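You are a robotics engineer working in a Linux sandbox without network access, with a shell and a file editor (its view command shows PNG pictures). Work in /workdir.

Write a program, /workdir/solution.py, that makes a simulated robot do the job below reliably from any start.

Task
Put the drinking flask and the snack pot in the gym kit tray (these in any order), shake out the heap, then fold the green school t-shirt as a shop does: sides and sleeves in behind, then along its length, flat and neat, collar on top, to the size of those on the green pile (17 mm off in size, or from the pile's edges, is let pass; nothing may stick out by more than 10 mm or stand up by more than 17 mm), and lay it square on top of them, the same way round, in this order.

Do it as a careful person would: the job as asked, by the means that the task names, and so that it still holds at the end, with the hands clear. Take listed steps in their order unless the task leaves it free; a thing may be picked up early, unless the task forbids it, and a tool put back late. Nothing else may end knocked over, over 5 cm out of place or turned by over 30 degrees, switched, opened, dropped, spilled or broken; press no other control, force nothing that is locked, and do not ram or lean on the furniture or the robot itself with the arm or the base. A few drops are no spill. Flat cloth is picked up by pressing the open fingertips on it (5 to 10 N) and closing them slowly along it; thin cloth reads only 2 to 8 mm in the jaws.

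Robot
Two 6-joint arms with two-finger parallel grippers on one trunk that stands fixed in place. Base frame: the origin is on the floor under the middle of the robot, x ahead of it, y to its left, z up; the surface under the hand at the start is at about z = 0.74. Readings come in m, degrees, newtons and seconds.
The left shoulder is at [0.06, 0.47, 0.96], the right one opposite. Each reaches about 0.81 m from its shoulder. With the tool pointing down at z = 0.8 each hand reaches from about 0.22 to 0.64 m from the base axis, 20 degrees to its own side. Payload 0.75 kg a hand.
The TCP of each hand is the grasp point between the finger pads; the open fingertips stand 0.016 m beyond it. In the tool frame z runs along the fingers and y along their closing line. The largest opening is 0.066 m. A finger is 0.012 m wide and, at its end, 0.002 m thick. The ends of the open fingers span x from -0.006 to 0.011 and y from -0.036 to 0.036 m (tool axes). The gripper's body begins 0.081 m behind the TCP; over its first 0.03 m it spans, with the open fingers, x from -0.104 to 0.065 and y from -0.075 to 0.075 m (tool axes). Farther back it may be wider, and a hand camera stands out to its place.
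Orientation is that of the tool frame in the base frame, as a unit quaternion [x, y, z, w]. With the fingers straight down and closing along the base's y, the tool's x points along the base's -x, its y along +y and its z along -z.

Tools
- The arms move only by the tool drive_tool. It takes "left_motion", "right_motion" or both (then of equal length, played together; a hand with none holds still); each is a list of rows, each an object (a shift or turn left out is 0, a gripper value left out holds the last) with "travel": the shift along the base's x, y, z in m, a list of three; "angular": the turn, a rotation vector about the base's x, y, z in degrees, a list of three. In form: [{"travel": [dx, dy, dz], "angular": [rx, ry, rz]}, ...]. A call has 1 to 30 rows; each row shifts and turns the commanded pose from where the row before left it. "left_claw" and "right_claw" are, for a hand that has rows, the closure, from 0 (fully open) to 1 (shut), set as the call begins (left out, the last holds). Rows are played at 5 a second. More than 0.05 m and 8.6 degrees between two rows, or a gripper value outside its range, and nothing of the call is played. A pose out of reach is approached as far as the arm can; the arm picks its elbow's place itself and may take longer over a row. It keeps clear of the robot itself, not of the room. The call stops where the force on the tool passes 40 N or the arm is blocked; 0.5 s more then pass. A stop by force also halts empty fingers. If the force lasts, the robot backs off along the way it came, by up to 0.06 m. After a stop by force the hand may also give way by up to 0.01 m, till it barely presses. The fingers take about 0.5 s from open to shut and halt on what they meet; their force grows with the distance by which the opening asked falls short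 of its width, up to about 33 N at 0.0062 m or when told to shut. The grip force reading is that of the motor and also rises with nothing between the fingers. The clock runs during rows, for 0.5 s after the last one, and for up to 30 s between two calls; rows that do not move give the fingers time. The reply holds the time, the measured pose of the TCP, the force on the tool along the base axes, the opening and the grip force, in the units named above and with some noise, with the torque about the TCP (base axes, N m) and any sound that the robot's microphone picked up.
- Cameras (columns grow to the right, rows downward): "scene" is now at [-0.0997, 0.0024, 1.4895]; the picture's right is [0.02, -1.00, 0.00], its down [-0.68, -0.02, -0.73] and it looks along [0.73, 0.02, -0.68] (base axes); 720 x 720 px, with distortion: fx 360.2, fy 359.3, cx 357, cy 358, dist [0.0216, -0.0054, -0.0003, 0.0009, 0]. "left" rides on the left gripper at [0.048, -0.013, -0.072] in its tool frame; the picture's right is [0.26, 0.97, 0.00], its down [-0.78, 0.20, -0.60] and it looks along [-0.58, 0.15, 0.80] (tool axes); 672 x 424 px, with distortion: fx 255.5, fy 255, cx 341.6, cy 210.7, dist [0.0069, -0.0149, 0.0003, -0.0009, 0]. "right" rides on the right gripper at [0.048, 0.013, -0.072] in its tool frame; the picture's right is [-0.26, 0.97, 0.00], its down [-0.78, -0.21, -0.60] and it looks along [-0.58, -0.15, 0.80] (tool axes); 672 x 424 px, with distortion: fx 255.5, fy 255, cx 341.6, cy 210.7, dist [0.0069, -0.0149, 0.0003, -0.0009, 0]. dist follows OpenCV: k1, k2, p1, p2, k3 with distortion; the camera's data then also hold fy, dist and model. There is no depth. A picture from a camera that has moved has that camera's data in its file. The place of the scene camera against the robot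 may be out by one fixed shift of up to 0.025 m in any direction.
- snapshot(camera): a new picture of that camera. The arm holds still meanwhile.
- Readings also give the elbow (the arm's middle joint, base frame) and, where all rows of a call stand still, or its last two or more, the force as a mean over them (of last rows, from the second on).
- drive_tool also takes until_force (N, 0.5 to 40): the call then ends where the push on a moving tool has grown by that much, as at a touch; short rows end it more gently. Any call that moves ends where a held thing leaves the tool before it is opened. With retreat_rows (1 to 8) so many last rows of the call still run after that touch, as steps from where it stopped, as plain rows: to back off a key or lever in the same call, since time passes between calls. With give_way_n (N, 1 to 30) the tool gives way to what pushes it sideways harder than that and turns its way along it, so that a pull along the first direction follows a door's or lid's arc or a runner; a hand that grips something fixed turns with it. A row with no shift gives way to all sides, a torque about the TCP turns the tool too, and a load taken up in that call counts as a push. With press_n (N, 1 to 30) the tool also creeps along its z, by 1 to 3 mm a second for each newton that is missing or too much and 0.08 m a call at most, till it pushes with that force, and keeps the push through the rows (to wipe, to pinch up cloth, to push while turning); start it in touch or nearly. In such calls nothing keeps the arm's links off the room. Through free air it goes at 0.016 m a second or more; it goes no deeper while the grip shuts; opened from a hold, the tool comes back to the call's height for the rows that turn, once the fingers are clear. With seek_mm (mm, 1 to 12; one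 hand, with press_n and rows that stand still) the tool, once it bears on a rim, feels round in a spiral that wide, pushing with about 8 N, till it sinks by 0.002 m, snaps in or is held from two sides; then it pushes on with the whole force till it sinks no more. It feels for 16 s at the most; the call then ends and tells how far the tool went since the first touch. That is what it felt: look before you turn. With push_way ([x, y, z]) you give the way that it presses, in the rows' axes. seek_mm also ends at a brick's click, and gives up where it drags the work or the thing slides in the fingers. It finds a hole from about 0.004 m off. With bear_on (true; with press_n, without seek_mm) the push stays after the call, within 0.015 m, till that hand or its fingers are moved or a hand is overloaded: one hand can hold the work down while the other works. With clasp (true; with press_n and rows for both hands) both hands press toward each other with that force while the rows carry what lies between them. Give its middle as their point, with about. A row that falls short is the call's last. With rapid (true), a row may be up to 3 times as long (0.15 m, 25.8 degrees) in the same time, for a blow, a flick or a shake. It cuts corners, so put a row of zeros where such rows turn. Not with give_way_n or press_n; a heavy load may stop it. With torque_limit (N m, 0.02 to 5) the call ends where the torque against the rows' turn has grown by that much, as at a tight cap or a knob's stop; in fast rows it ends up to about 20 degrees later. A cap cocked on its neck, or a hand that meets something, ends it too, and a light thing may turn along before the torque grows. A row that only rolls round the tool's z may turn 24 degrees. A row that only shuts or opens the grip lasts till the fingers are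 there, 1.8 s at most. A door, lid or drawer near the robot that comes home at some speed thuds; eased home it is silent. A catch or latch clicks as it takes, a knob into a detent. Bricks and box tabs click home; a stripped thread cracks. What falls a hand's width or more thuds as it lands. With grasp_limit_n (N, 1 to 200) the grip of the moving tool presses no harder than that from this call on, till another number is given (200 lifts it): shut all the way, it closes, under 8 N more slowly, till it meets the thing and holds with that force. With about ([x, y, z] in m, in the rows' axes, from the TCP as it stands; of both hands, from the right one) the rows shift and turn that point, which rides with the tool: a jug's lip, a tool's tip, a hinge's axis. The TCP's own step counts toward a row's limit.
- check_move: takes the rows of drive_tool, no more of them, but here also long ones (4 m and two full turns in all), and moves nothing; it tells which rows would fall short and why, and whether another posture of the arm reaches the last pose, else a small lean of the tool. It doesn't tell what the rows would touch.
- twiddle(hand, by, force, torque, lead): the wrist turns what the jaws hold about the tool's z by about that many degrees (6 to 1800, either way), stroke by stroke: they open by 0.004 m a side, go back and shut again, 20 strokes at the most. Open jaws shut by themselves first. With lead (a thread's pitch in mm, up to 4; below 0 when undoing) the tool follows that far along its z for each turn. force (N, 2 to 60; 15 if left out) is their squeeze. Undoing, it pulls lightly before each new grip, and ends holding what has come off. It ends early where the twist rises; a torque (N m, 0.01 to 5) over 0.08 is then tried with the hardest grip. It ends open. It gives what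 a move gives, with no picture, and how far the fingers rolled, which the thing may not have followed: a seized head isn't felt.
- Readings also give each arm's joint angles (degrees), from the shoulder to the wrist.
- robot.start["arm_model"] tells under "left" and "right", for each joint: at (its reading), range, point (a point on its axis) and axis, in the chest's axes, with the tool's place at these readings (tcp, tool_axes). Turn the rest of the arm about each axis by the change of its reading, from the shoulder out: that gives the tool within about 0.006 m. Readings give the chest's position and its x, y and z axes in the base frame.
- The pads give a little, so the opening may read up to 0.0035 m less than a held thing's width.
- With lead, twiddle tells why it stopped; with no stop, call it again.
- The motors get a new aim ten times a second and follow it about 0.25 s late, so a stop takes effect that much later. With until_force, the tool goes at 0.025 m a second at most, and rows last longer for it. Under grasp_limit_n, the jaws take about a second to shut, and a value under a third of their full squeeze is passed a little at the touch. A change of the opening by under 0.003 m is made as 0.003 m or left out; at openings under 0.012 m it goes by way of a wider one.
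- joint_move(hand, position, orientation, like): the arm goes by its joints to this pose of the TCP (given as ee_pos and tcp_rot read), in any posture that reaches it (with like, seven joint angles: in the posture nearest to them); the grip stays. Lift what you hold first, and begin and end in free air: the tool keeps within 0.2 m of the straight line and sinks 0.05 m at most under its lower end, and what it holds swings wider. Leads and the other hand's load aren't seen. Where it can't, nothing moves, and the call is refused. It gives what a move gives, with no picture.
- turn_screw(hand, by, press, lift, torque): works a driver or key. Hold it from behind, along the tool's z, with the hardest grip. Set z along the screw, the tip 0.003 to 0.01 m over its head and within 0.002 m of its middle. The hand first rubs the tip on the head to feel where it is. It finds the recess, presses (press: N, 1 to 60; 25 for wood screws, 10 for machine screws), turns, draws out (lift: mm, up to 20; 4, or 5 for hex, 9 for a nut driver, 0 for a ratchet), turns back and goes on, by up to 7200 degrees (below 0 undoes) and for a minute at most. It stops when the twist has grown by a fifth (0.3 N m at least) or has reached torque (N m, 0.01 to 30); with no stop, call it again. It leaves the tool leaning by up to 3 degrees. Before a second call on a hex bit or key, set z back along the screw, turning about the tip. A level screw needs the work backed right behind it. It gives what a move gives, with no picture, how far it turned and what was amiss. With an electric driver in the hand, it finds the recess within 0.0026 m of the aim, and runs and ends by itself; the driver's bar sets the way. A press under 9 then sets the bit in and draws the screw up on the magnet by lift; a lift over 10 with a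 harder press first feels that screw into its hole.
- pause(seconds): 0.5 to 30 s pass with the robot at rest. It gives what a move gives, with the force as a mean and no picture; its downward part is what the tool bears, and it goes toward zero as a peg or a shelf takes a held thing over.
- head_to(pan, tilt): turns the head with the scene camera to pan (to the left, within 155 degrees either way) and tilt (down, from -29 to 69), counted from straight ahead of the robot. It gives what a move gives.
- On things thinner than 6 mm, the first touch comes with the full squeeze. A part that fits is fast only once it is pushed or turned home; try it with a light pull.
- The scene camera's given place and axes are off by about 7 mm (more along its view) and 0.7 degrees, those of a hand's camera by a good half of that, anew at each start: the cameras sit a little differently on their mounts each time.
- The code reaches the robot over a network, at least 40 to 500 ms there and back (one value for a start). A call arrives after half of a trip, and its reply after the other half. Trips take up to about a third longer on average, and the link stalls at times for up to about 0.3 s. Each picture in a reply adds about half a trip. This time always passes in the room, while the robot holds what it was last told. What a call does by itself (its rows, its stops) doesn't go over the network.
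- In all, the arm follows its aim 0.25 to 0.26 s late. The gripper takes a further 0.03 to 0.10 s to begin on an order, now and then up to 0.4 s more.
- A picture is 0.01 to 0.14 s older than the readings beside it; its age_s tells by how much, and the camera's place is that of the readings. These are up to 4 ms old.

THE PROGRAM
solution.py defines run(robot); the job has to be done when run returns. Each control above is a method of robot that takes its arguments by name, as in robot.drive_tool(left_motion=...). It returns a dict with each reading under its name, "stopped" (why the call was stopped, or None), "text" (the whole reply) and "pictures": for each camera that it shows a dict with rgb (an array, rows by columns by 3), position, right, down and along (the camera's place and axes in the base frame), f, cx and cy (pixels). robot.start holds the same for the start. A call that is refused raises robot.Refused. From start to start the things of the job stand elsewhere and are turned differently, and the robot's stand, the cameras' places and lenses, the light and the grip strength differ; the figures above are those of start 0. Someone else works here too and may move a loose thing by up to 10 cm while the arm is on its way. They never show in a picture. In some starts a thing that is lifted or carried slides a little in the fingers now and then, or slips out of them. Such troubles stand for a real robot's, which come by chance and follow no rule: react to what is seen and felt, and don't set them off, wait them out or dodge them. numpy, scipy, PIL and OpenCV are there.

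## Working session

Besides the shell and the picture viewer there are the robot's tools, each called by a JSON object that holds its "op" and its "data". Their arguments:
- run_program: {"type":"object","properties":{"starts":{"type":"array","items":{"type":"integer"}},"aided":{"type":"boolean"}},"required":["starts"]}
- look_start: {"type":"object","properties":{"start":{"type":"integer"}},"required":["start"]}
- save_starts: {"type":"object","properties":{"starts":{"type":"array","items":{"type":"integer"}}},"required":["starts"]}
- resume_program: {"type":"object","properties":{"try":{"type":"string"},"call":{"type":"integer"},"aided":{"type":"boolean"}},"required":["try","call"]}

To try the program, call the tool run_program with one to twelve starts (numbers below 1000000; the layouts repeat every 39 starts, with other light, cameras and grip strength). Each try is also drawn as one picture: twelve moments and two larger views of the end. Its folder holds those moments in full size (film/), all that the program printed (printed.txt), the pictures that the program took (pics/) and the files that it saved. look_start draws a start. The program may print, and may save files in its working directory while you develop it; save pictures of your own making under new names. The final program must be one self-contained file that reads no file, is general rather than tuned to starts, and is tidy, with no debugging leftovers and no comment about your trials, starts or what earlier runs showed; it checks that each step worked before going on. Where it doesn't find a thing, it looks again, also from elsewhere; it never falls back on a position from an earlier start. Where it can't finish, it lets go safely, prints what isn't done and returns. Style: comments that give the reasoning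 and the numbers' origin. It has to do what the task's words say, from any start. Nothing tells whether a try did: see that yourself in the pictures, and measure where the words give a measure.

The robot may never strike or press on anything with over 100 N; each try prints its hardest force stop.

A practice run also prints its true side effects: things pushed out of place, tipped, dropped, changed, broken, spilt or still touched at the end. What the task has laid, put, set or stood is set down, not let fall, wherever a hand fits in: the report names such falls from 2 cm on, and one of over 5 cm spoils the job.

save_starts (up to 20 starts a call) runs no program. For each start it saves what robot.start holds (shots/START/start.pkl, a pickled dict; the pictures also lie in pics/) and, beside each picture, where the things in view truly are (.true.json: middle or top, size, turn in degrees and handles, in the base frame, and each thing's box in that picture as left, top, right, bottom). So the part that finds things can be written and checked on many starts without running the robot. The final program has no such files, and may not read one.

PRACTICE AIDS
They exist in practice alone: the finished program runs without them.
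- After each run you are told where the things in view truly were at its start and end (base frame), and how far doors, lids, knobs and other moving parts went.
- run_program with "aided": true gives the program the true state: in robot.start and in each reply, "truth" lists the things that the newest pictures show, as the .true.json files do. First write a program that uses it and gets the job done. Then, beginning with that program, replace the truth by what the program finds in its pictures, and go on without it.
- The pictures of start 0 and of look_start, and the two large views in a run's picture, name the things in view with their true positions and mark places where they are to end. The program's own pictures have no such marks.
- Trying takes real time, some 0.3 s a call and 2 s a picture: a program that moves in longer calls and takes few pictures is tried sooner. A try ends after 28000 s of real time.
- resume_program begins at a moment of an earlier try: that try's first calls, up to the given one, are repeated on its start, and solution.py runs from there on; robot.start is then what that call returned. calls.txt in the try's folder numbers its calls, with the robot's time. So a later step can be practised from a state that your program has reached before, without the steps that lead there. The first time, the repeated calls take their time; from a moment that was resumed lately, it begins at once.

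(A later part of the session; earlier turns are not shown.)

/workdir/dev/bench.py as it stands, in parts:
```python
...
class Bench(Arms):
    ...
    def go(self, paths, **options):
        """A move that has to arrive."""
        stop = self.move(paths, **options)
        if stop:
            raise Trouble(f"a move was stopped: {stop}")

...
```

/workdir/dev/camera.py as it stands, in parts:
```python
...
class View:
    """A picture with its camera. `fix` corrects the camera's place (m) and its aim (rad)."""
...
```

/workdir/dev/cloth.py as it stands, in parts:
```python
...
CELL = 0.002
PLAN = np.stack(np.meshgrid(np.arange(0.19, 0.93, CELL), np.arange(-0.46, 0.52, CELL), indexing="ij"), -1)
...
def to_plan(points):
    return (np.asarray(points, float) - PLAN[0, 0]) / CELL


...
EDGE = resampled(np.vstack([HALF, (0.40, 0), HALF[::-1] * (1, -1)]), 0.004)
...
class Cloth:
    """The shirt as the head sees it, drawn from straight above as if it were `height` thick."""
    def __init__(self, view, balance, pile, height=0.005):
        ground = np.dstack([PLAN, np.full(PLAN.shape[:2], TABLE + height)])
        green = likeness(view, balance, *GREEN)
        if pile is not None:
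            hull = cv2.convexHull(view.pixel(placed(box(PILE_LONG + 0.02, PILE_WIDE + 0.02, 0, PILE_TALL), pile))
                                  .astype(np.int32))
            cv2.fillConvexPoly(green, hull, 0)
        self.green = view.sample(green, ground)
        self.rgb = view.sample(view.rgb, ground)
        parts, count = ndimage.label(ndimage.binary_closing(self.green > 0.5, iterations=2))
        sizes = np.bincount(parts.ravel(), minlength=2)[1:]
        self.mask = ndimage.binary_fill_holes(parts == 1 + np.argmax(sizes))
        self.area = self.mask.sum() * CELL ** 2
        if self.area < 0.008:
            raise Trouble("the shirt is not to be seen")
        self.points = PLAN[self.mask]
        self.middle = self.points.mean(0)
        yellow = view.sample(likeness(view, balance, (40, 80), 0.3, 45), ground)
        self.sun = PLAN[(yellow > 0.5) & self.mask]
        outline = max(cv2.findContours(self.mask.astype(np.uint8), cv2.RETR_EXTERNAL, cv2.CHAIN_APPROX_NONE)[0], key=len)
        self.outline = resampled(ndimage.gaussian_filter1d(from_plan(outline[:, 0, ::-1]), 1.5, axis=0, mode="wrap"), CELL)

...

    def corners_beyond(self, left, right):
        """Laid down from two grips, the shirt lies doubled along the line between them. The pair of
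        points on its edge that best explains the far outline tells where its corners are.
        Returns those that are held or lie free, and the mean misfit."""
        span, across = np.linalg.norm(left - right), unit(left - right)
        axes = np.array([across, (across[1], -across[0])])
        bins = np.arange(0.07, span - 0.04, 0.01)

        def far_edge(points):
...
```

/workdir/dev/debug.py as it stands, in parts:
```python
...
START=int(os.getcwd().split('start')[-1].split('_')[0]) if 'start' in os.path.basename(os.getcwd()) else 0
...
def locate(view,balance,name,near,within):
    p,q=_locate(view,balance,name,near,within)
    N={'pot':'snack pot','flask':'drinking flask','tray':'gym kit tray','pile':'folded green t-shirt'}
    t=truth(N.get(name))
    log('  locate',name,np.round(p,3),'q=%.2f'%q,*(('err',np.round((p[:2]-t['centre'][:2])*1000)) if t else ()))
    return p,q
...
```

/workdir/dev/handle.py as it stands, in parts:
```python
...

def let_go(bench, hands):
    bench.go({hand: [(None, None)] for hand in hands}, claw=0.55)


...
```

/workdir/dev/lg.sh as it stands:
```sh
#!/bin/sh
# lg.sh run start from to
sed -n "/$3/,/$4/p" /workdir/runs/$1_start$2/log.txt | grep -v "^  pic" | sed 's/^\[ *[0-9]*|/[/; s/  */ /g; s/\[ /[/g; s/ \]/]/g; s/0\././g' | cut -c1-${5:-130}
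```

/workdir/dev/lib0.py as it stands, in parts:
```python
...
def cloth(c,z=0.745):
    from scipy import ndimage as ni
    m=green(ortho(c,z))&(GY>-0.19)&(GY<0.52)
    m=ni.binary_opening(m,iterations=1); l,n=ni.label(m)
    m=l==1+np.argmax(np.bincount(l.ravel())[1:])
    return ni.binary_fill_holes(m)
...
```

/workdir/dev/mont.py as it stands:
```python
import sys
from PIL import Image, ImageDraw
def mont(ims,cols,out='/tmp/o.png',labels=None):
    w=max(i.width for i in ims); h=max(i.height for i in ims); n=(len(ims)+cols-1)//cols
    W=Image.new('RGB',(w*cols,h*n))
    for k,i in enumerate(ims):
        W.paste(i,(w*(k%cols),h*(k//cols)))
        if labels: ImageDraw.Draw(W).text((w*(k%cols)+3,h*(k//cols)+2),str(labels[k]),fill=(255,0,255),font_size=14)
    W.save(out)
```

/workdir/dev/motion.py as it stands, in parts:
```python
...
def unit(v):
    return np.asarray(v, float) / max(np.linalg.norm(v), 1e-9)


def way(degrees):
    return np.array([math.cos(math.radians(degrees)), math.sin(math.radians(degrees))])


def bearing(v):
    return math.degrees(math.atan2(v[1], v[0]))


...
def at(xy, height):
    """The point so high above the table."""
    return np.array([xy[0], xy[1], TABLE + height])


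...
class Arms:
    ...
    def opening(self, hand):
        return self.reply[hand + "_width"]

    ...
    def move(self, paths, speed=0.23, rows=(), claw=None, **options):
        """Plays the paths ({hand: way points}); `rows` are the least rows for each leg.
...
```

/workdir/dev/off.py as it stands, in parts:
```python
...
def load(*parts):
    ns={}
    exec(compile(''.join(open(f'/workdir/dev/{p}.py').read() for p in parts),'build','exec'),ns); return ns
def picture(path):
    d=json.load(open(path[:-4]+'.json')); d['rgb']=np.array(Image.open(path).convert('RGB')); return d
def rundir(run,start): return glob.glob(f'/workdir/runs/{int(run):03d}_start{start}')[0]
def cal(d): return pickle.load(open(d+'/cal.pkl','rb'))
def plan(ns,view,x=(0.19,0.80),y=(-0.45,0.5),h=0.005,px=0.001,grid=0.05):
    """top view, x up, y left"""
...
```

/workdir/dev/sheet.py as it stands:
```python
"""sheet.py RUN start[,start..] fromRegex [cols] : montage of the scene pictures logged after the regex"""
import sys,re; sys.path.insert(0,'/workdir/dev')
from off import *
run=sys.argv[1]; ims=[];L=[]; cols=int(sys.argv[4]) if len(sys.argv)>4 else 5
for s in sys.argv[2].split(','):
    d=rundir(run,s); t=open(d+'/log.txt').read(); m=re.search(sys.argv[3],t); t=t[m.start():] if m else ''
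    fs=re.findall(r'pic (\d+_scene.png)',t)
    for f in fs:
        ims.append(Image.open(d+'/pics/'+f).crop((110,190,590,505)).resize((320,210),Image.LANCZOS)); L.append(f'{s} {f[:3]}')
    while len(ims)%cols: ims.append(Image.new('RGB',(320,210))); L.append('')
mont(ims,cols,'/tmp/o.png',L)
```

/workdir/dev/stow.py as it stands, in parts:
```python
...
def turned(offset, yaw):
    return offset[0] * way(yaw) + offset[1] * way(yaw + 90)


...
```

{"op": "run_program", "data": {"starts": [43,40], "aided": true}}

```text
start 43: the program ran to its end; ended at 156 s after 87 calls; force stops 0; side effects: none; picture: runs/015_start43/film.png
truly, at the start (base frame, m): drinking flask middle [0.646, -0.21, 0.797], turned -85.0 degrees; gym tray top [0.614, -0.34, 0.75], turned -85.0 degrees; snack pot middle [0.558, -0.217, 0.762], turned -85.0 degrees; green school t-shirt middle [0.463, 0.159, 0.772], its own corners (two of the hem, then the upper outer ends) [[0.384, 0.155, 0.741], [0.456, 0.163, 0.741], [0.512, 0.061, 0.741], [0.408, 0.236, 0.741]], the middle of its top edge [0.547, 0.137, 0.745], 20% lying open; folded green t-shirt middle [0.373, -0.312, 0.777], turned -84.0 degrees; folded green t-shirt middle [0.385, -0.304, 0.756], turned -87.0 degrees; pile board middle [0.473, -0.299, 0.743], turned -85.0 degrees; gym kit tray middle [0.614, -0.34, 0.761], turned -85.0 degrees
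truly, at the end (base frame, m): drinking flask middle [0.648, -0.31, 0.801], turned -85.0 degrees; gym tray top [0.614, -0.34, 0.75], turned -85.0 degrees; snack pot middle [0.598, -0.351, 0.766], turned -85.0 degrees; green school t-shirt middle [0.447, 0.025, 0.747], its own corners (two of the hem, then the upper outer ends) [[0.283, -0.117, 0.763], [0.255, 0.111, 0.763], [0.539, 0.173, 0.741], [0.573, -0.113, 0.743]], the middle of its top edge [0.638, 0.026, 0.746], 77% lying open; folded green t-shirt middle [0.373, -0.312, 0.777], turned -84.0 degrees; folded green t-shirt middle [0.385, -0.304, 0.756], turned -87.0 degrees; pile board middle [0.473, -0.299, 0.743], turned -85.0 degrees; gym kit tray middle [0.614, -0.34, 0.761], turned -85.0 degrees
ERR Trouble('not flat')

start 40: the program ran to its end; ended at 95 s after 59 calls; force stops 0; side effects: gym snack on the floor; gym tee is still touched; picture: runs/015_start40/film.png
truly, at the start (base frame, m): drinking flask middle [0.671, -0.233, 0.797], turned -92.0 degrees; gym tray top [0.625, -0.359, 0.75], turned -92.0 degrees; snack pot middle [0.583, -0.231, 0.762], turned -92.0 degrees; green school t-shirt middle [0.46, 0.163, 0.774], its own corners (two of the hem, then the upper outer ends) [[0.467, 0.207, 0.741], [0.487, 0.157, 0.742], [0.469, 0.048, 0.741], [0.402, 0.203, 0.741]], the middle of its top edge [0.459, 0.133, 0.796], 18% lying open; folded green t-shirt middle [0.389, -0.305, 0.777], turned -90.0 degrees
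truly, at the end (base frame, m): drinking flask middle [0.644, -0.457, 0.791], turned -98.0 degrees; gym tray top [0.4, -0.739, 0.004], turned 109.0 degrees; snack pot middle [0.568, -0.833, 0.016], turned -85.0 degrees; green school t-shirt middle [0.404, 0.225, 0.759], its own corners (two of the hem, then the upper outer ends) [[0.377, 0.141, 0.742], [0.546, 0.069, 0.742], [0.366, 0.053, 0.742], [0.329, 0.378, 0.746]], the middle of its top edge [0.329, 0.289, 0.742], 42% lying open; folded green t-shirt middle [0.389, -0.305, 0.777], turned -90.0 degrees; folded green t-shirt middle [0.399, -0.302, 0.756], turned -93.0 degrees; pile board middle [0.489, -0.303, 0.743], turned -92.0 degrees
stow failed
ERR Trouble('the cloth is out of reach')
```

```bash
cd /workdir; dev/lg.sh 015 43 PILE NOTHING 150 | grep -v "pinch.*w=\(4[12]\|3[56]\)\.[0-9]$" | tail -60
```

```text
PILE [.36781892 -.30775731 4.81548283]
ONE [.385 .251]
[56.0] pinch L [.399 .235 .741] e=[3 1 1] l=1 F=[-2 3 12] w=4.6
[59.5] draw_out L [.417 .074 1.293] e=[-1 -1 -7] l=65 F=[-6 7 -7] w=2.6
[61.8] shake L [.418 .072 1.293] e=[1 -3 -7] l=65 F=[-6 6 -9] w=2.4
[66.5] draw_out L [.319 .416 .771] e=[-1 -4 6] l=4 F=[2 0 4] w=2.4
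strip .473
[79.1] pinch R [.425 -.026 .741] e=[2 0 -3] l=1 F=[-7 -9 9] w=3.8
[82.0] hang L [.419 .356 1.196] e=[-1 -1 -4] l=52 F=[-3 2 -5] w=2.4 R [.422 -.105 1.186] e=[2 5 -14] l=51 F=[2 1 -3] w=3.6
[84.3] shake L [.417 .355 1.197] e=[-3 -2 -3] l=52 F=[-4 0 -5] w=2.4 R [.42 -.107 1.198] e=[0 3 -2] l=53 F=[-6 -4 -8] w=3.4
[87.5] lay_by_ends L [.26 .336 .766] e=[0 -1 6] l=3 F=[2 -1 4] w=2.4 R [.261 -.111 .766] e=[1 -1 6] l=3 F=[1 1 4] w=3.1
ENDS None
found .0034 {('sleeve', 1): [.269, .393], ('hem', -1): [.268, -.128], ('sleeve', -1): [.57, -.011]}
NEXT sleeve {'right': array([.5699809 , -.01111715])}
[89.7] let_go R [.261 -.111 .765] e=[1 -1 5] l=3 F=[1 2 1] w=29.3
[96.2] pinch R [.555 .006 .746] e=[-3 4 -5] l=31 F=[0 1 8] w=2.9
[99.2] hang L [.417 .339 1.195] e=[-3 -5 -5] l=52 F=[-5 -1 -4] w=2.4 R [.422 -.102 1.188] e=[2 8 -12] l=51 F=[1 3 -3] w=2.9
[101.4] shake L [.418 .34 1.197] e=[-2 -4 -3] l=52 F=[-5 -1 -6] w=2.4 R [.417 -.106 1.197] e=[-3 4 -3] l=53 F=[-5 -4 -7] w=2.9
[104.6] lay_by_ends L [.261 .323 .766] e=[1 -2 6] l=3 F=[2 -1 3] w=2.4 R [.261 -.11 .768] e=[1 0 8] l=3 F=[0 1 3] w=2.9
ENDS None
found .0024 {('hem', 1): [.525, .231], ('sleeve', 1): [.283, .351], ('hem', -1): [.521, -.07], ('sleeve', -1): [.304, -.147]}
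NEXT hem {'left': array([.52526426, .23142781]), 'right': array([.52074866, -.06968602])}
[106.9] let_go L [.261 .322 .765] e=[1 -2 5] l=3 F=[-1 0 2] w=29.3 R [.261 -.11 .767] e=[1 0 7] l=3 F=[1 3 -2] w=29.8
[118.2] pinch L [.515 .22 .741] e=[0 -2 -4] l=1 F=[-2 0 11] w=2.9 R [.508 -.053 .742] e=[-3 5 -6] l=7 F=[2 3 9] w=2.9
hem span .2769847431402955
[121.4] hang L [.455 .16 1.266] e=[5 -5 -14] l=60 F=[2 -1 -3] w=2.4 R [.456 -.106 1.264] e=[6 6 -16] l=61 F=[3 2 -2] w=2.9
[123.7] shake L [.45 .161 1.274] e=[0 -4 -6] l=62 F=[-6 4 -8] w=2.4 R [.452 -.109 1.279] e=[2 4 -1] l=63 F=[-6 -6 -10] w=2.9
sun cells 0
SWAP
[128.5] unfold L [.541 .001 .751] e=[-6 1 -4] l=23 F=[-11 12 5] w=2.4 R [.271 .001 .761] e=[1 1 6] l=3 F=[0 1 2] w=2.9
[13.4] let_go L [.541 . .754] e=[-5 0 -1] l=23 F=[-6 5 2] w=29.3 R [.27 -.003 .759] e=[0 -3 4] l=2 F=[-1 -3 3] w=3.0
[133.0] unfold L [.379 .249 .876] e=[-1 -1 -4] l=15 F=[7 -5 -2] w=29.3 R [.378 -.252 .878] e=[-2 -2 -2] l=15 F=[8 5 -2] w=3.0
[14.6] pinch R [.537 -.002 .745] e=[-3 4 -3] l=23 F=[-11 -11 8] w=2.4 L [.277 -.029 .741] e=[3 0 -4] l=1 F=[-2 5 10] w=2.9
hem span .26580213239377287
[144.0] hang L [.453 .149 1.266] e=[3 -10 -14] l=60 F=[2 -2 -3] w=2.9 R [.453 -.096 1.266] e=[3 11 -14] l=62 F=[1 3 -5] w=2.4
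[146.3] shake L [.448 .152 1.277] e=[-2 -7 -3] l=62 F=[-6 3 -9] w=2.9 R [.448 -.1 1.277] e=[-2 7 -3] l=63 F=[-7 -5 -9] w=2.4
sun cells 453
[148.5] lay_by_hem L [.678 .15 1.211] e=[-2 -9 -9] l=75 F=[-13 6 -6] w=2.9 R [.679 -.098 1.212] e=[-1 8 -8] l=79 F=[-12 -6 -5] w=2.4
[151.5] lay_by_hem L [.267 .156 .759] e=[-1 -3 7] l=3 F=[1 -3 4] w=2.9 R [.268 -.104 .759] e=[0 3 7] l=2 F=[2 1 3] w=2.4
[153.2] clear L [.267 .156 .758] e=[-1 -3 6] l=3 F=[-1 3 0] w=4.1 R [.268 -.105 .758] e=[0 2 6] l=2 F=[0 0 3] w=39.4
[155.7] clear L [.355 .358 .907] e=[-5 -2 -3] l=2 F=[1 0 -6] w=4.1 R [.355 -.359 .908] e=[-5 1 -2] l=1 F=[2 1 -6] w=39.4
FLAT [.219 .03 4.777] bad .55 .103
Traceback (most recent call last):
 File "solution.py", line 884, in run
 try: f(robot)
 ~^^^^^^^
 File "solution.py", line 1054, in run
 unfold(b,pile); folds(b,pile)
 ~~~~~^^^^^^^^
 File "solution.py", line 1040, in folds
 if np.mean(np.abs(gaps)>.02)>.3: raise Trouble('not flat')
 ^^^^^^^^^^^^^^^^^^^^^^^^^
<run_path>.Trouble: not flat
```

```bash
cd /workdir; dev/lg.sh 015 40 park PILE 130 | head -60; python3 dev/sheet.py 015 43 "NEXT hem" 3;  cat > /tmp/t/tv.py <<'E'
"""tv.py RUN START n1,n2,.. [cols] [x0 x1 y0 y1 px h] : top views with truth marks"""
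import sys; sys.path.insert(0,'/workdir/dev')
from off import *
ns=load('motion','camera')
d=rundir(sys.argv[1],sys.argv[2]); fix=cal(d)[0]; P=pickle.load(open(d+'/pics.pkl','rb'))
S=[p for p in P if 'scene' in p['file']]
a=[float(x) for x in sys.argv[5:]] or [.19,.72,-.3,.34,.0012,.005]
ims=[];L=[]
for n in sys.argv[3].split(','):
    p=S[int(n)] if n[0]=='-' else [p for p in S if int(p['file'][:3])==int(n)][0]
    v=ns['View'](picture(f"{d}/pics/{p['file']}"),fix)
    im,dr,to=plan(ns,v,x=a[:2],y=a[2:4],px=a[4],h=a[5])
    for t in p['truth'] or []:
        if t['name']=='green school t-shirt':
            for k,c in enumerate(t['own_corners']+[t['neck']]):
                u,w=to(c); dr.ellipse((u-2,w-2,u+2,w+2),outline=(255,255,255)); dr.text((u+4,w),'HHSSN'[k]+'%d'%round((c[2]-.74)*1000),fill=(255,255,255))
            L.append('%s top %.3f open %.2f'%(p['file'][:3],t['top_z'],t['lies_open'])); break
    else: L.append(p['file'][:3])
    ims.append(im)
mont(ims,int(sys.argv[4]) if len(sys.argv)>4 else 2,'/tmp/p.png',L)
E
python3 /tmp/t/tv.py 015 43 -2,-1 2
```

```text
[14.4] park L [.332 .403 .965] e=[2 3 5] l=1 F=[8 -2 1] w=66.1 R [.328 -.418 .96] e=[-2 2 0] l=1 F=[8 2 0] w=66.1
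 locate tray [.621 -.353 -.532] q=.77 err [-4. 6.]
 locate pot [.578 -.226 -1.008] q=.89 err [-5. 5.]
 locate flask [.672 -.229 2.222] q=.54 err [1. 4.]
[17.7] take R [.524 -.227 .887] e=[-5 -2 -3] l=21 F=[-8 -5 1] w=66.1
 locate pot [.578 -.226 -.988] q=.90 err [-5. 5.]
 locate tray [.624 -.353 -.863] q=.55 err [-1. 6.]
[2.2] take R [.565 -.226 .794] e=[-7 -3 -3] l=21 F=[-9 -5 3] w=66.1
 hand sees [-1.4 -3.1] lateral -3.2
[22.4] take R [.582 -.23 .753] e=[-9 -3 -2] l=21 F=[-11 -4 5] w=66.1
[24.2] take R [.584 -.229 .753] e=[-7 -3 -2] l=22 F=[-10 -5 3] w=47.9
[25.7] set_down R [.579 -.233 .799] e=[-5 -3 -16] l=21 F=[12 6 -6] w=47.9
[27.9] set_down R [.598 -.366 .8] e=[-7 -2 -14] l=20 F=[14 4 -4] w=48.3
 locate tray [.62 -.353 -1.461] q=.55 err [-5. 6.]
 held [-11.5 -3.9 -.]
[31.1] set_down R [.615 -.361 .768] e=[3 2 13] l=23 F=[-10 -2 16] w=48.3
[32.3] set_down R [.619 -.36 .767] e=[6 2 18] l=24 F=[-10 -2 20] w=48.3
[33.6] set_down R [.621 -.36 .766] e=[9 2 24] l=24 F=[-8 -2 23] w=48.3
[34.8] set_down R [.618 -.361 .756] e=[5 1 13] l=23 F=[-4 0 14] w=63.3
[36.5] stow R [.58 -.363 .89] e=[-7 -4 -17] l=20 F=[1 0 -5] w=63.3
[38.2] take R [.639 -.241 .886] e=[-5 -2 -4] l=22 F=[-14 -6 -1] w=66.1
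 locate flask [.67 -.228 2.218] q=.59 err [-1. 5.]
 locate tray [.621 -.353 -1.018] q=.80 err [-4. 6.]
[4.5] take R [.663 -.232 .826] e=[-7 -3 -6] l=21 F=[-15 -6 2] w=66.1
 hand sees [5.4 -.8] lateral -2.7
[42.7] take R [.679 -.226 .796] e=[-5 0 -6] l=22 F=[-19 -8 2] w=66.1
[44.5] take R [.681 -.227 .795] e=[-3 -1 -7] l=22 F=[-6 -2 1] w=42.3
[46.5] set_down R [.674 -.23 .831] e=[-7 -4 -26] l=21 F=[10 5 -5] w=41.6
[48.5] set_down R [.662 -.327 .845] e=[-6 1 -21] l=21 F=[19 5 -3] w=41.6
 locate tray [.605 -.405 -17.264] q=.53 err [-6. 5.]
[5.9] set_down R [.652 -.391 .851] e=[-5 0 -15] l=21 F=[18 2 -3] w=41.6
 locate tray [.591 -.459 -35.456] q=.43 err [-6. 4.]
[53.2] set_down R [.641 -.46 .85] e=[-4 -1 -17] l=21 F=[16 -1 -4] w=41.6 heard: thud
 locate tray [.453 -.464 78.499] q=.06
[56.0] set_down R [.657 -.456 .819] e=[7 2 23] l=25 F=[5 0 15] w=41.3
[57.3] set_down R [.659 -.458 .817] e=[9 0 27] l=26 F=[5 0 18] w=41.3
[58.6] set_down R [.66 -.458 .817] e=[11 0 32] l=26 F=[-4 -1 24] w=41.3
[59.8] set_down R [.646 -.458 .785] e=[-3 0 1] l=23 F=[3 0 3] w=56.3
[61.5] stow R [.613 -.466 .889] e=[-4 3 -18] l=21 F=[2 0 -6] w=56.3
[64.2] park L [.33 .402 .966] e=[0 2 6] l=1 F=[0 -1 0] w=66.1 R [.331 -.417 .963] e=[1 3 3] l=1 F=[8 1 0] w=66.1
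 locate tray [.808 -.353 -6.431] q=.34
[66.5] find L [.329 .402 .972] e=[-1 2 12] l=1 F=[0 0 4] w=66.1 R [.329 -.42 .968] e=[-1 0 8] l=1 F=[1 0 4] w=66.1
 locate tray [.809 -.353 -6.491] q=.34
[68.7] find L [.329 .401 1.041] e=[-1 1 1] l=1 F=[1 0 -5] w=66.1 R [.329 -.42 1.037] e=[-1 0 -3] l=2 F=[2 1 -6] w=66.1
 locate tray [.808 -.352 -6.193] q=.34
[7.8] find L [.331 .4 1.125] e=[1 0 5] l=1 F=[-5 2 -5] w=66.1 R [.329 -.42 1.123] e=[-1 0 3] l=1 F=[-5 -1 -6] w=66.1
STOW FAILED the tray is not to be seen
[72.7] park L [.326 .399 .968] e=[-4 -1 8] l=1 F=[0 0 3] w=66.1 R [.328 -.421 .965] e=[-2 -1 5] l=1 F=[0 1 6] w=66.1
 locate pile [.381 -.295 -1.103] q=.62 err [-8. 1.]
PILE [.3810723 -.29457204 -1.10321052]
```

View /tmp/o.png

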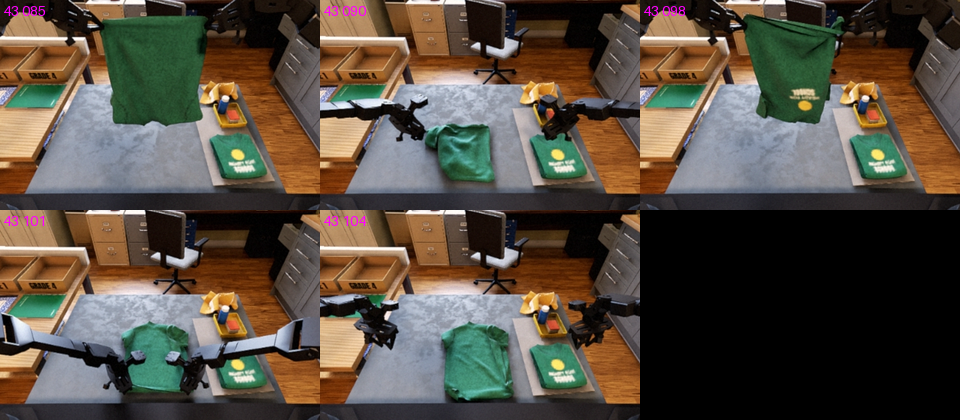

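View /tmp/p.png

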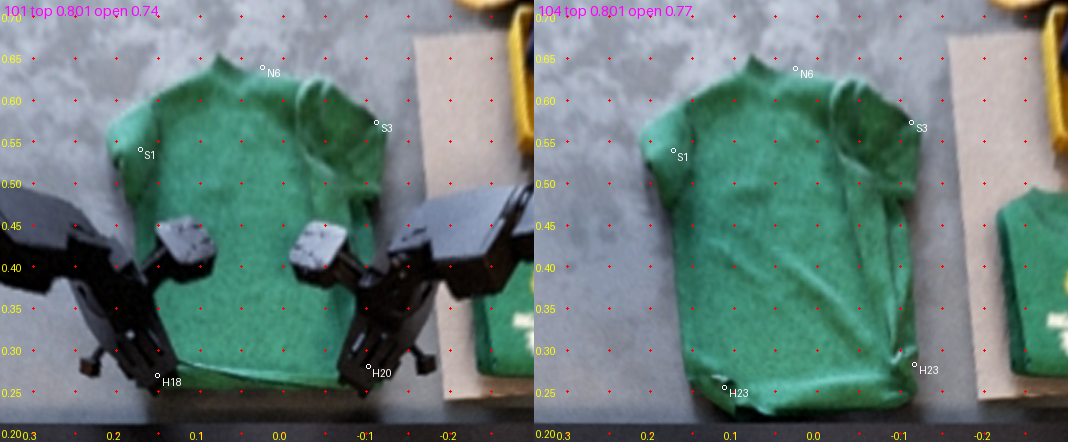

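```bash
cd /workdir; python3 - <<'E'
s=open('dev/cloth.py').read()
a=s.index('    def corners_beyond')
s=s[:a]+'''    def pose_beyond(self, left, right):
        """Laid down from two grips, the shirt lies doubled along the line between them. The pair of
        points on its edge that best explains the far outline tells which part lies where. Returns
        the pose of the part that reaches farthest, and the mean misfit."""
        span, across = np.linalg.norm(left - right), unit(left - right)
        bins = np.arange(0.07, span - 0.04, 0.01)

        def far_edge(points, start, line):
            edge = np.zeros(len(bins) + 1)
            np.maximum.at(edge, np.digitize((points - start) @ line, bins), np.abs(beside(points, start, line)))
            return edge[1:-1]

        def misfit(pair):
            line = unit(pair[0] - pair[1])
            gaps = far_edge(EDGE, pair.mean(0) - line * span / 2, line) - seen
            # The crease may have rolled by some 2 cm either way.
            return np.minimum(np.abs(gaps - np.clip(np.median(gaps), -0.02, 0.03)), 0.03).mean()

        seen = far_edge(self.points, right, across)
        grips = np.array([point + unit((0.22, 0) - point) * 0.018 for point in EDGE[::2]])
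        pairs = [np.array([first, second]) for first in grips[grips[:, 1] >= 0] for second in grips
                 if -0.025 < np.linalg.norm(first - second) - min(span, 0.48) < 0.05]
        pair = min(pairs, key=misfit)
        error, depths = misfit(pair), beside(EDGE, pair[1], unit(pair[0] - pair[1]))
        if depths.max() < -depths.min():
            pair = pair * (1, -1)
        yaw = bearing(across) - bearing(pair[0] - pair[1])
        pose = np.r_[(left + right) / 2 - turned(pair.mean(0), yaw), yaw]
        return self.fit(pose, EDGE[beside(on_shirt(pose, EDGE), right, across) > 0.06]), error

    def gaps(self, points):
        """How far these points lie outside the cloth."""
        return ndimage.map_coordinates(self.outside, to_plan(points).T, order=1, mode="nearest")

    def fit(self, pose, edge=EDGE):
        """The pose near this one that lays these points of the flat shirt's edge on the outline."""
        for scale in (0.02, 0.005):
            pose = pose + optimize.least_squares(lambda step: self.gaps(on_shirt(pose + step, edge)), np.zeros(3),
                                                 loss="cauchy", f_scale=scale, x_scale=(0.01, 0.01, 3)).x
        return pose

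    def nearest(self, point):
        return self.outline[np.argmin(np.linalg.norm(self.outline - point, axis=1))]


def beside(points, start, line):
    """How far the points lie to the right of this line."""
    return (points - start) @ (line[1], -line[0])


def on_shirt(pose, points):
    """Where points of the flat shirt lie; its pose is the middle of the hem and the collar's bearing."""
    return pose[:2] + np.asarray(points) @ np.array([way(pose[2]), way(pose[2] + 90)])
'''
s=s.replace('''        self.points = PLAN[self.mask]
''','''        self.points = PLAN[self.mask]
        self.outside = (ndimage.distance_transform_edt(~self.mask) - ndimage.distance_transform_edt(self.mask)) * CELL
''')
open('dev/cloth.py','w').write(s)
s=open('dev/handle.py').read()
s=s.replace('''def let_go(bench, hands):
    bench.go({hand: [(None, None)] for hand in hands}, claw=0.55)
''','''def let_go(bench, hands, opening=0.03):
    for attempt in range(4):            # a gripper that starts late misses its order
        hands = [hand for hand in hands if bench.opening(hand) < opening - 0.008]
        if hands:
            bench.move({hand: [(None, None)] for hand in hands}, claw=1 - opening / 0.066 - 0.01 * attempt)
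''')
open('dev/handle.py','w').write(s)
E
cat > /tmp/t/a3.py <<'E'
import sys,time; sys.path.insert(0,'/workdir/dev')
from off import *
ns=load('motion','camera','things','bench','stow','cloth'); globals().update({k:v for k,v in ns.items() if k not in('plan','picture')})
ims=[]
for r,s,n in ((12,39,61),(12,42,61),(12,43,64),(12,58,62),(15,43,0),(15,43,1)):
    d=rundir(r,s); fix,off,bal,hb=cal(d); P=pickle.load(open(d+'/pics.pkl','rb'))
    p=[p for p in P if p['file'].startswith('%03d'%n)][0] if n>9 else [p for p in P if abs(p['reply']['clock']-(87.5,104.6)[n])<.2][0]
    v=View(picture(f'{d}/pics/'+p['file']),fix)
    pile=locate(v,bal,'pile',(.38,-.31),.13)[0]
    c=Cloth(v,bal,pile); t0=time.time()
    pose,m=c.pose_beyond(np.array(p['reply']['left_ee_pos'][:2]),np.array(p['reply']['right_ee_pos'][:2]))
    print(s,round(m,4),round(time.time()-t0,2),np.round(pose,3))
    im,dr,to=plan(ns,v,x=(0.19,0.62),y=(-0.15,0.42),px=0.001)
    for q in on_shirt(pose,EDGE): dr.point(to(q),fill=(255,255,0))
    ims.append(im)
mont(ims,2,'/tmp/o.png',['']*6)
E
python3 /tmp/t/a3.py; grep -n " 8[6-9]\.[0-9] s" runs/015_start43/calls.txt
```

```text
39 0.005 0.1 [ 1.2800e-01 -3.0000e-03  3.3223e+01]
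42 0.003 0.11 [5.5400e-01 1.3600e-01 1.8241e+02]
43 0.0048 0.08 [ 1.6500e-01 -8.0000e-03  3.8411e+01]
58 0.0042 0.08 [1.6500e-01 3.0000e-03 3.6665e+01]
43 0.0033 0.12 [ 1.7200e-01 -1.4000e-02  3.8165e+01]
43 0.0026 0.14 [5.25000e-01 8.40000e-02 1.77825e+02]
52:52 87.5 s drive_tool
53:53 87.6 s snapshot
54:54 89.7 s drive_tool
```

View /tmp/o.png

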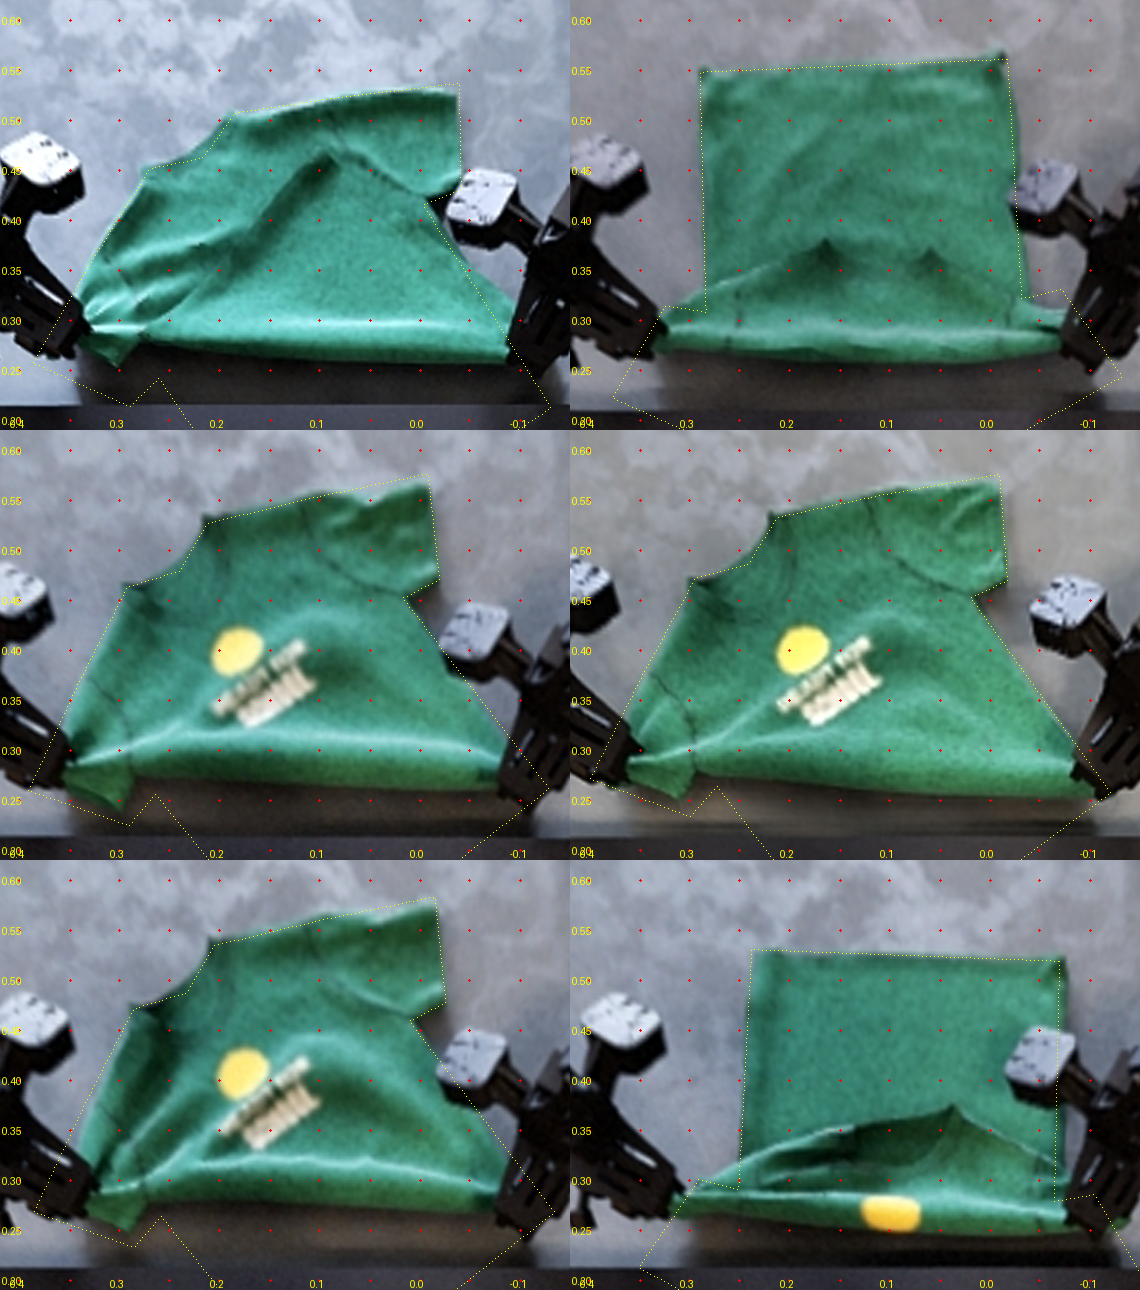

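```bash
cd /workdir/dev; ls -la; cat build.sh; cat motion.py
```

```text
total 160
drwxr-xr-x 2 agent agent 4096 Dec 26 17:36 .
drwxr-xr-x 7 agent agent 4096 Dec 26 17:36 ..
-rw-r--r-- 1 agent agent 4827 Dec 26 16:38 bench.py
-rwxr-xr-x 1 agent agent  180 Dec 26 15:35 build.sh
-rw-r--r-- 1 agent agent 1321 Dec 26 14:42 cam.py
-rw-r--r-- 1 agent agent 5283 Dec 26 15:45 camera.py
-rw-r--r-- 1 agent agent 7147 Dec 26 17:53 cloth.py
-rw-r--r-- 1 agent agent 3467 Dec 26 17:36 debug.py
-rw-r--r-- 1 agent agent 8062 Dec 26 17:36 e10.py
-rw-r--r-- 1 agent agent  942 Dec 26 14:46 e2.py
-rw-r--r-- 1 agent agent 1339 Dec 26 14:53 e3.py
-rw-r--r-- 1 agent agent  941 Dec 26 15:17 e4.py
-rw-r--r-- 1 agent agent  157 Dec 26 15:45 e5.py
-rw-r--r-- 1 agent agent 3130 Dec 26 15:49 e6.py
-rw-r--r-- 1 agent agent 1448 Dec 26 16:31 e7.py
-rw-r--r-- 1 agent agent 4083 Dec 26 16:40 e8.py
-rw-r--r-- 1 agent agent  632 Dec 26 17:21 e9.py
-rw-r--r-- 1 agent agent 1320 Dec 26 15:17 fake.py
-rw-r--r-- 1 agent agent 5252 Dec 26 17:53 handle.py
-rwxr-xr-x 1 agent agent  198 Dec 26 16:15 lg.sh
-rw-r--r-- 1 agent agent 7485 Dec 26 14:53 lib0.py
-rw-r--r-- 1 agent agent  426 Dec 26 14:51 mont.py
-rw-r--r-- 1 agent agent 8336 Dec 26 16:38 motion.py
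-rw-r--r-- 1 agent agent 1505 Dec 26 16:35 off.py
-rw-r--r-- 1 agent agent  688 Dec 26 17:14 sheet.py
-rw-r--r-- 1 agent agent 6431 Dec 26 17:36 stow.py
-rw-r--r-- 1 agent agent 1580 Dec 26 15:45 t_cal.py
-rw-r--r-- 1 agent agent 1979 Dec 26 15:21 t_col.py
-rw-r--r-- 1 agent agent 1713 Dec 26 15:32 t_th.py
-rw-r--r-- 1 agent agent 5899 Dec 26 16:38 things.py
#!/bin/sh
# usage: build.sh part part ...
cd /workdir; : > solution.py
for p in "$@"; do cat dev/$p.py >> solution.py; done
python3 -m py_compile solution.py && rm -rf __pycache__
import math

import cv2
import numpy as np
from scipy import ndimage, optimize
from scipy.spatial.transform import Rotation

# ----------------------------------------------------------------------------------------------
# The arms
# ----------------------------------------------------------------------------------------------
HANDS = ("left", "right")
SIDE = {"left": 1.0, "right": -1.0}
SHOULDER = {hand: np.array([0.06, 0.47 * SIDE[hand], 0.96]) for hand in HANDS}
UPPER_ARM, FOREARM, WRIST_TO_TCP = 0.3059, 0.300, 0.200     # link lengths from arm_model
TCP_TO_TIP = 0.016
TABLE = 0.74
UP = np.array([0.0, 0.0, 1.0])
FINGERS_DOWN = Rotation.from_quat([0, 1, 0, 0])


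class Trouble(Exception):
    """A step went wrong in a way that its caller has to deal with."""


def unit(v):
    return np.asarray(v, float) / max(np.linalg.norm(v), 1e-9)


def way(degrees):
    return np.array([math.cos(math.radians(degrees)), math.sin(math.radians(degrees))])


def bearing(v):
    return math.degrees(math.atan2(v[1], v[0]))


def wrap(degrees, period=360.0):
    return (degrees + period / 2) % period - period / 2


def at(xy, height):
    """The point so high above the table."""
    return np.array([xy[0], xy[1], TABLE + height])


def leaning(lean, towards):
    """The turn that swings hanging fingers by `lean` degrees towards that bearing."""
    return Rotation.from_rotvec([*(way(towards - 90) * lean), 0], degrees=True)


def tool(yaw=0.0, lean=0.0, towards=None):
    """Fingers down, closing across the bearing `yaw`, then leant (by default towards `yaw`)."""
    return (leaning(lean, yaw if towards is None else towards)
            * Rotation.from_euler("z", yaw, degrees=True) * FINGERS_DOWN)


def yaw_of(turn):
    return bearing(turn.apply((0, 1, 0))) - 90


def outwards(hand, point):
    return bearing(np.asarray(point)[:2] - SHOULDER[hand][:2])


def reachable(hand, tip, turn):
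    """Inverse kinematics, keeping off the joints' ends and the two singular postures."""
    axes = turn.as_matrix()
    wrist = tip - axes[:, 2] * (WRIST_TO_TCP + TCP_TO_TIP) - SHOULDER[hand]
    span = np.linalg.norm(wrist)
    # Close to full stretch (0.606 m) the joints' friction reads as tens of newtons at the tool.
    if not 0.2 < span < 0.588:
        return False
    rise = math.atan2(math.hypot(wrist[0], wrist[1]), wrist[2])
    upper = rise - math.acos((UPPER_ARM ** 2 + span ** 2 - FOREARM ** 2) / (2 * UPPER_ARM * span))
    fore = rise + math.acos((FOREARM ** 2 + span ** 2 - UPPER_ARM ** 2) / (2 * FOREARM * span))
    forearm = Rotation.from_euler("ZY", [math.atan2(wrist[1], wrist[0]), fore])
    local = forearm.inv() * turn
    if local.apply(UP)[2] > math.cos(math.radians(14)):
        return False
    roll, pitch, spin = local.as_euler("ZYZ", degrees=True)
    # The upper arm stands 11.3 degrees ahead of the shoulder's reading, which ends at 70.
    return math.degrees(upper) - 11.3 < 68 and pitch < 122 and abs(roll) < 130 and abs(spin) < 168


def within_reach(hand, tip, turn):
    """`turn`, leant from or to the shoulder by as little as lets the arm get there; else None."""
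    towards = outwards(hand, tip)
    for lean in sorted(range(-40, 111, 5), key=abs):
        if reachable(hand, tip, leaning(lean, towards) * turn):
            short = lean - 5 * np.sign(lean)
            while abs(lean - short) > 0.3:
                middle = (short + lean) / 2
                if reachable(hand, tip, leaning(middle, towards) * turn):
                    lean = middle
                else:
                    short = middle
            return leaning(lean, towards) * turn
    return None


def blend(first, second, share):
    return Rotation.from_rotvec((second * first.inv()).as_rotvec() * share) * first


class Arms:
    """Moves the fingertips through way points. A way point is (tip, turn); None keeps either."""

    def __init__(self, robot):
        self.robot = robot
        self.reply = robot.start if "left_ee_pos" in robot.start else robot.pause(seconds=0.5)
        self.aim, self.wish = {}, {}
        self.offset = {hand: np.zeros(3) for hand in HANDS}     # from the readings to the truth
        for hand in HANDS:
            self.take_over(hand)

    def take_over(self, hand):
        """After a stop the robot's commanded pose is the measured one."""
        self.aim[hand] = (self.tip(hand), self.turn(hand))
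        self.wish[hand] = self.turn(hand)

    def turn(self, hand):
        return Rotation.from_quat(self.reply[hand + "_tcp_rot"])

    def tip(self, hand):
        return self.reply[hand + "_ee_pos"] + self.offset[hand] + self.turn(hand).apply(UP) * TCP_TO_TIP

    def opening(self, hand):
        return self.reply[hand + "_width"]

    def plan(self, paths, speed, rows, rapid):
        """The poses of all rows, five a second; the hands pass their way points together."""
        factor = 3 if rapid else 1
        longest, widest = min(speed * 0.2, 0.046 * factor), 8.4 * factor
        poses = {hand: [self.aim[hand]] for hand in paths}
        wish = {hand: self.wish[hand] for hand in paths}
        for leg in range(max(map(len, paths.values()))):
            ends = {}
            for hand, path in paths.items():
                tip, turn = path[leg] if leg < len(path) else (None, None)
                ends[hand] = (poses[hand][-1][0] if tip is None else np.asarray(tip, float),
                              wish[hand] if turn is None else turn)
            count = max(rows[leg] if leg < len(rows) else 1, *(
                math.ceil(np.linalg.norm(ends[hand][0] - poses[hand][-1][0]) / longest - 1e-6)
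                for hand in paths))
            while True:
                steps = {hand: self.leg(hand, poses[hand][-1][0], wish[hand], *ends[hand], count)
                         for hand in paths}
                sharpest = max(math.degrees((b[1] * a[1].inv()).magnitude()) for hand in paths
                               for a, b in zip([poses[hand][-1]] + steps[hand], steps[hand]))
                if sharpest <= widest:
                    break
                count = math.ceil(count * min(sharpest / widest, 30) + 0.01)
                if count > 120:
                    raise Trouble("no smooth way for the wrist")
            for hand in paths:
                poses[hand] += steps[hand]
                wish[hand] = ends[hand][1]
        return poses, wish

    def leg(self, hand, tip, turn, end_tip, end_turn, count):
        steps = []
        for share in np.arange(1, count + 1) / count:
            point = tip + (end_tip - tip) * share
            pose = within_reach(hand, point, blend(turn, end_turn, share))
            if pose is None:
                raise Trouble(f"the {hand} hand cannot reach {np.round(point, 3)}")
            steps.append((point, pose))
        return steps

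    def move(self, paths, speed=0.23, rows=(), claw=None, **options):
        """Plays the paths ({hand: way points}); `rows` are the least rows for each leg.
        Returns why the robot stopped short, or None."""
        poses, wish = self.plan(paths, speed, rows, options.get("rapid", False))
        motions = {}
        for hand in paths:
            tcp = [tip - turn.apply(UP) * TCP_TO_TIP for tip, turn in poses[hand]]
            turns = [turn for _, turn in poses[hand]]
            motions[hand] = [
                {"travel": (tcp[i + 1] - tcp[i]).tolist(),
                 "angular": (turns[i + 1] * turns[i].inv()).as_rotvec(degrees=True).tolist()}
                for i in range(len(tcp) - 1)]
            closure = claw.get(hand) if isinstance(claw, dict) else claw
            if closure is not None:
                options[hand + "_claw"] = closure
        for first in range(0, len(motions[hand]), 30):
            self.reply = self.robot.drive_tool(
                **{hand + "_motion": motions[hand][first:first + 30] for hand in paths}, **options)
            stop = self.reply["stopped"] or ("out of reach" if "out of reach" in self.reply["text"] else None)
            if stop:
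                for hand in paths:
                    self.take_over(hand)
                return stop
        for hand in paths:
            self.aim[hand], self.wish[hand] = poses[hand][-1], wish[hand]
        return None

    def picture(self, camera):
        return self.robot.snapshot(camera=camera)["pictures"][camera]
```

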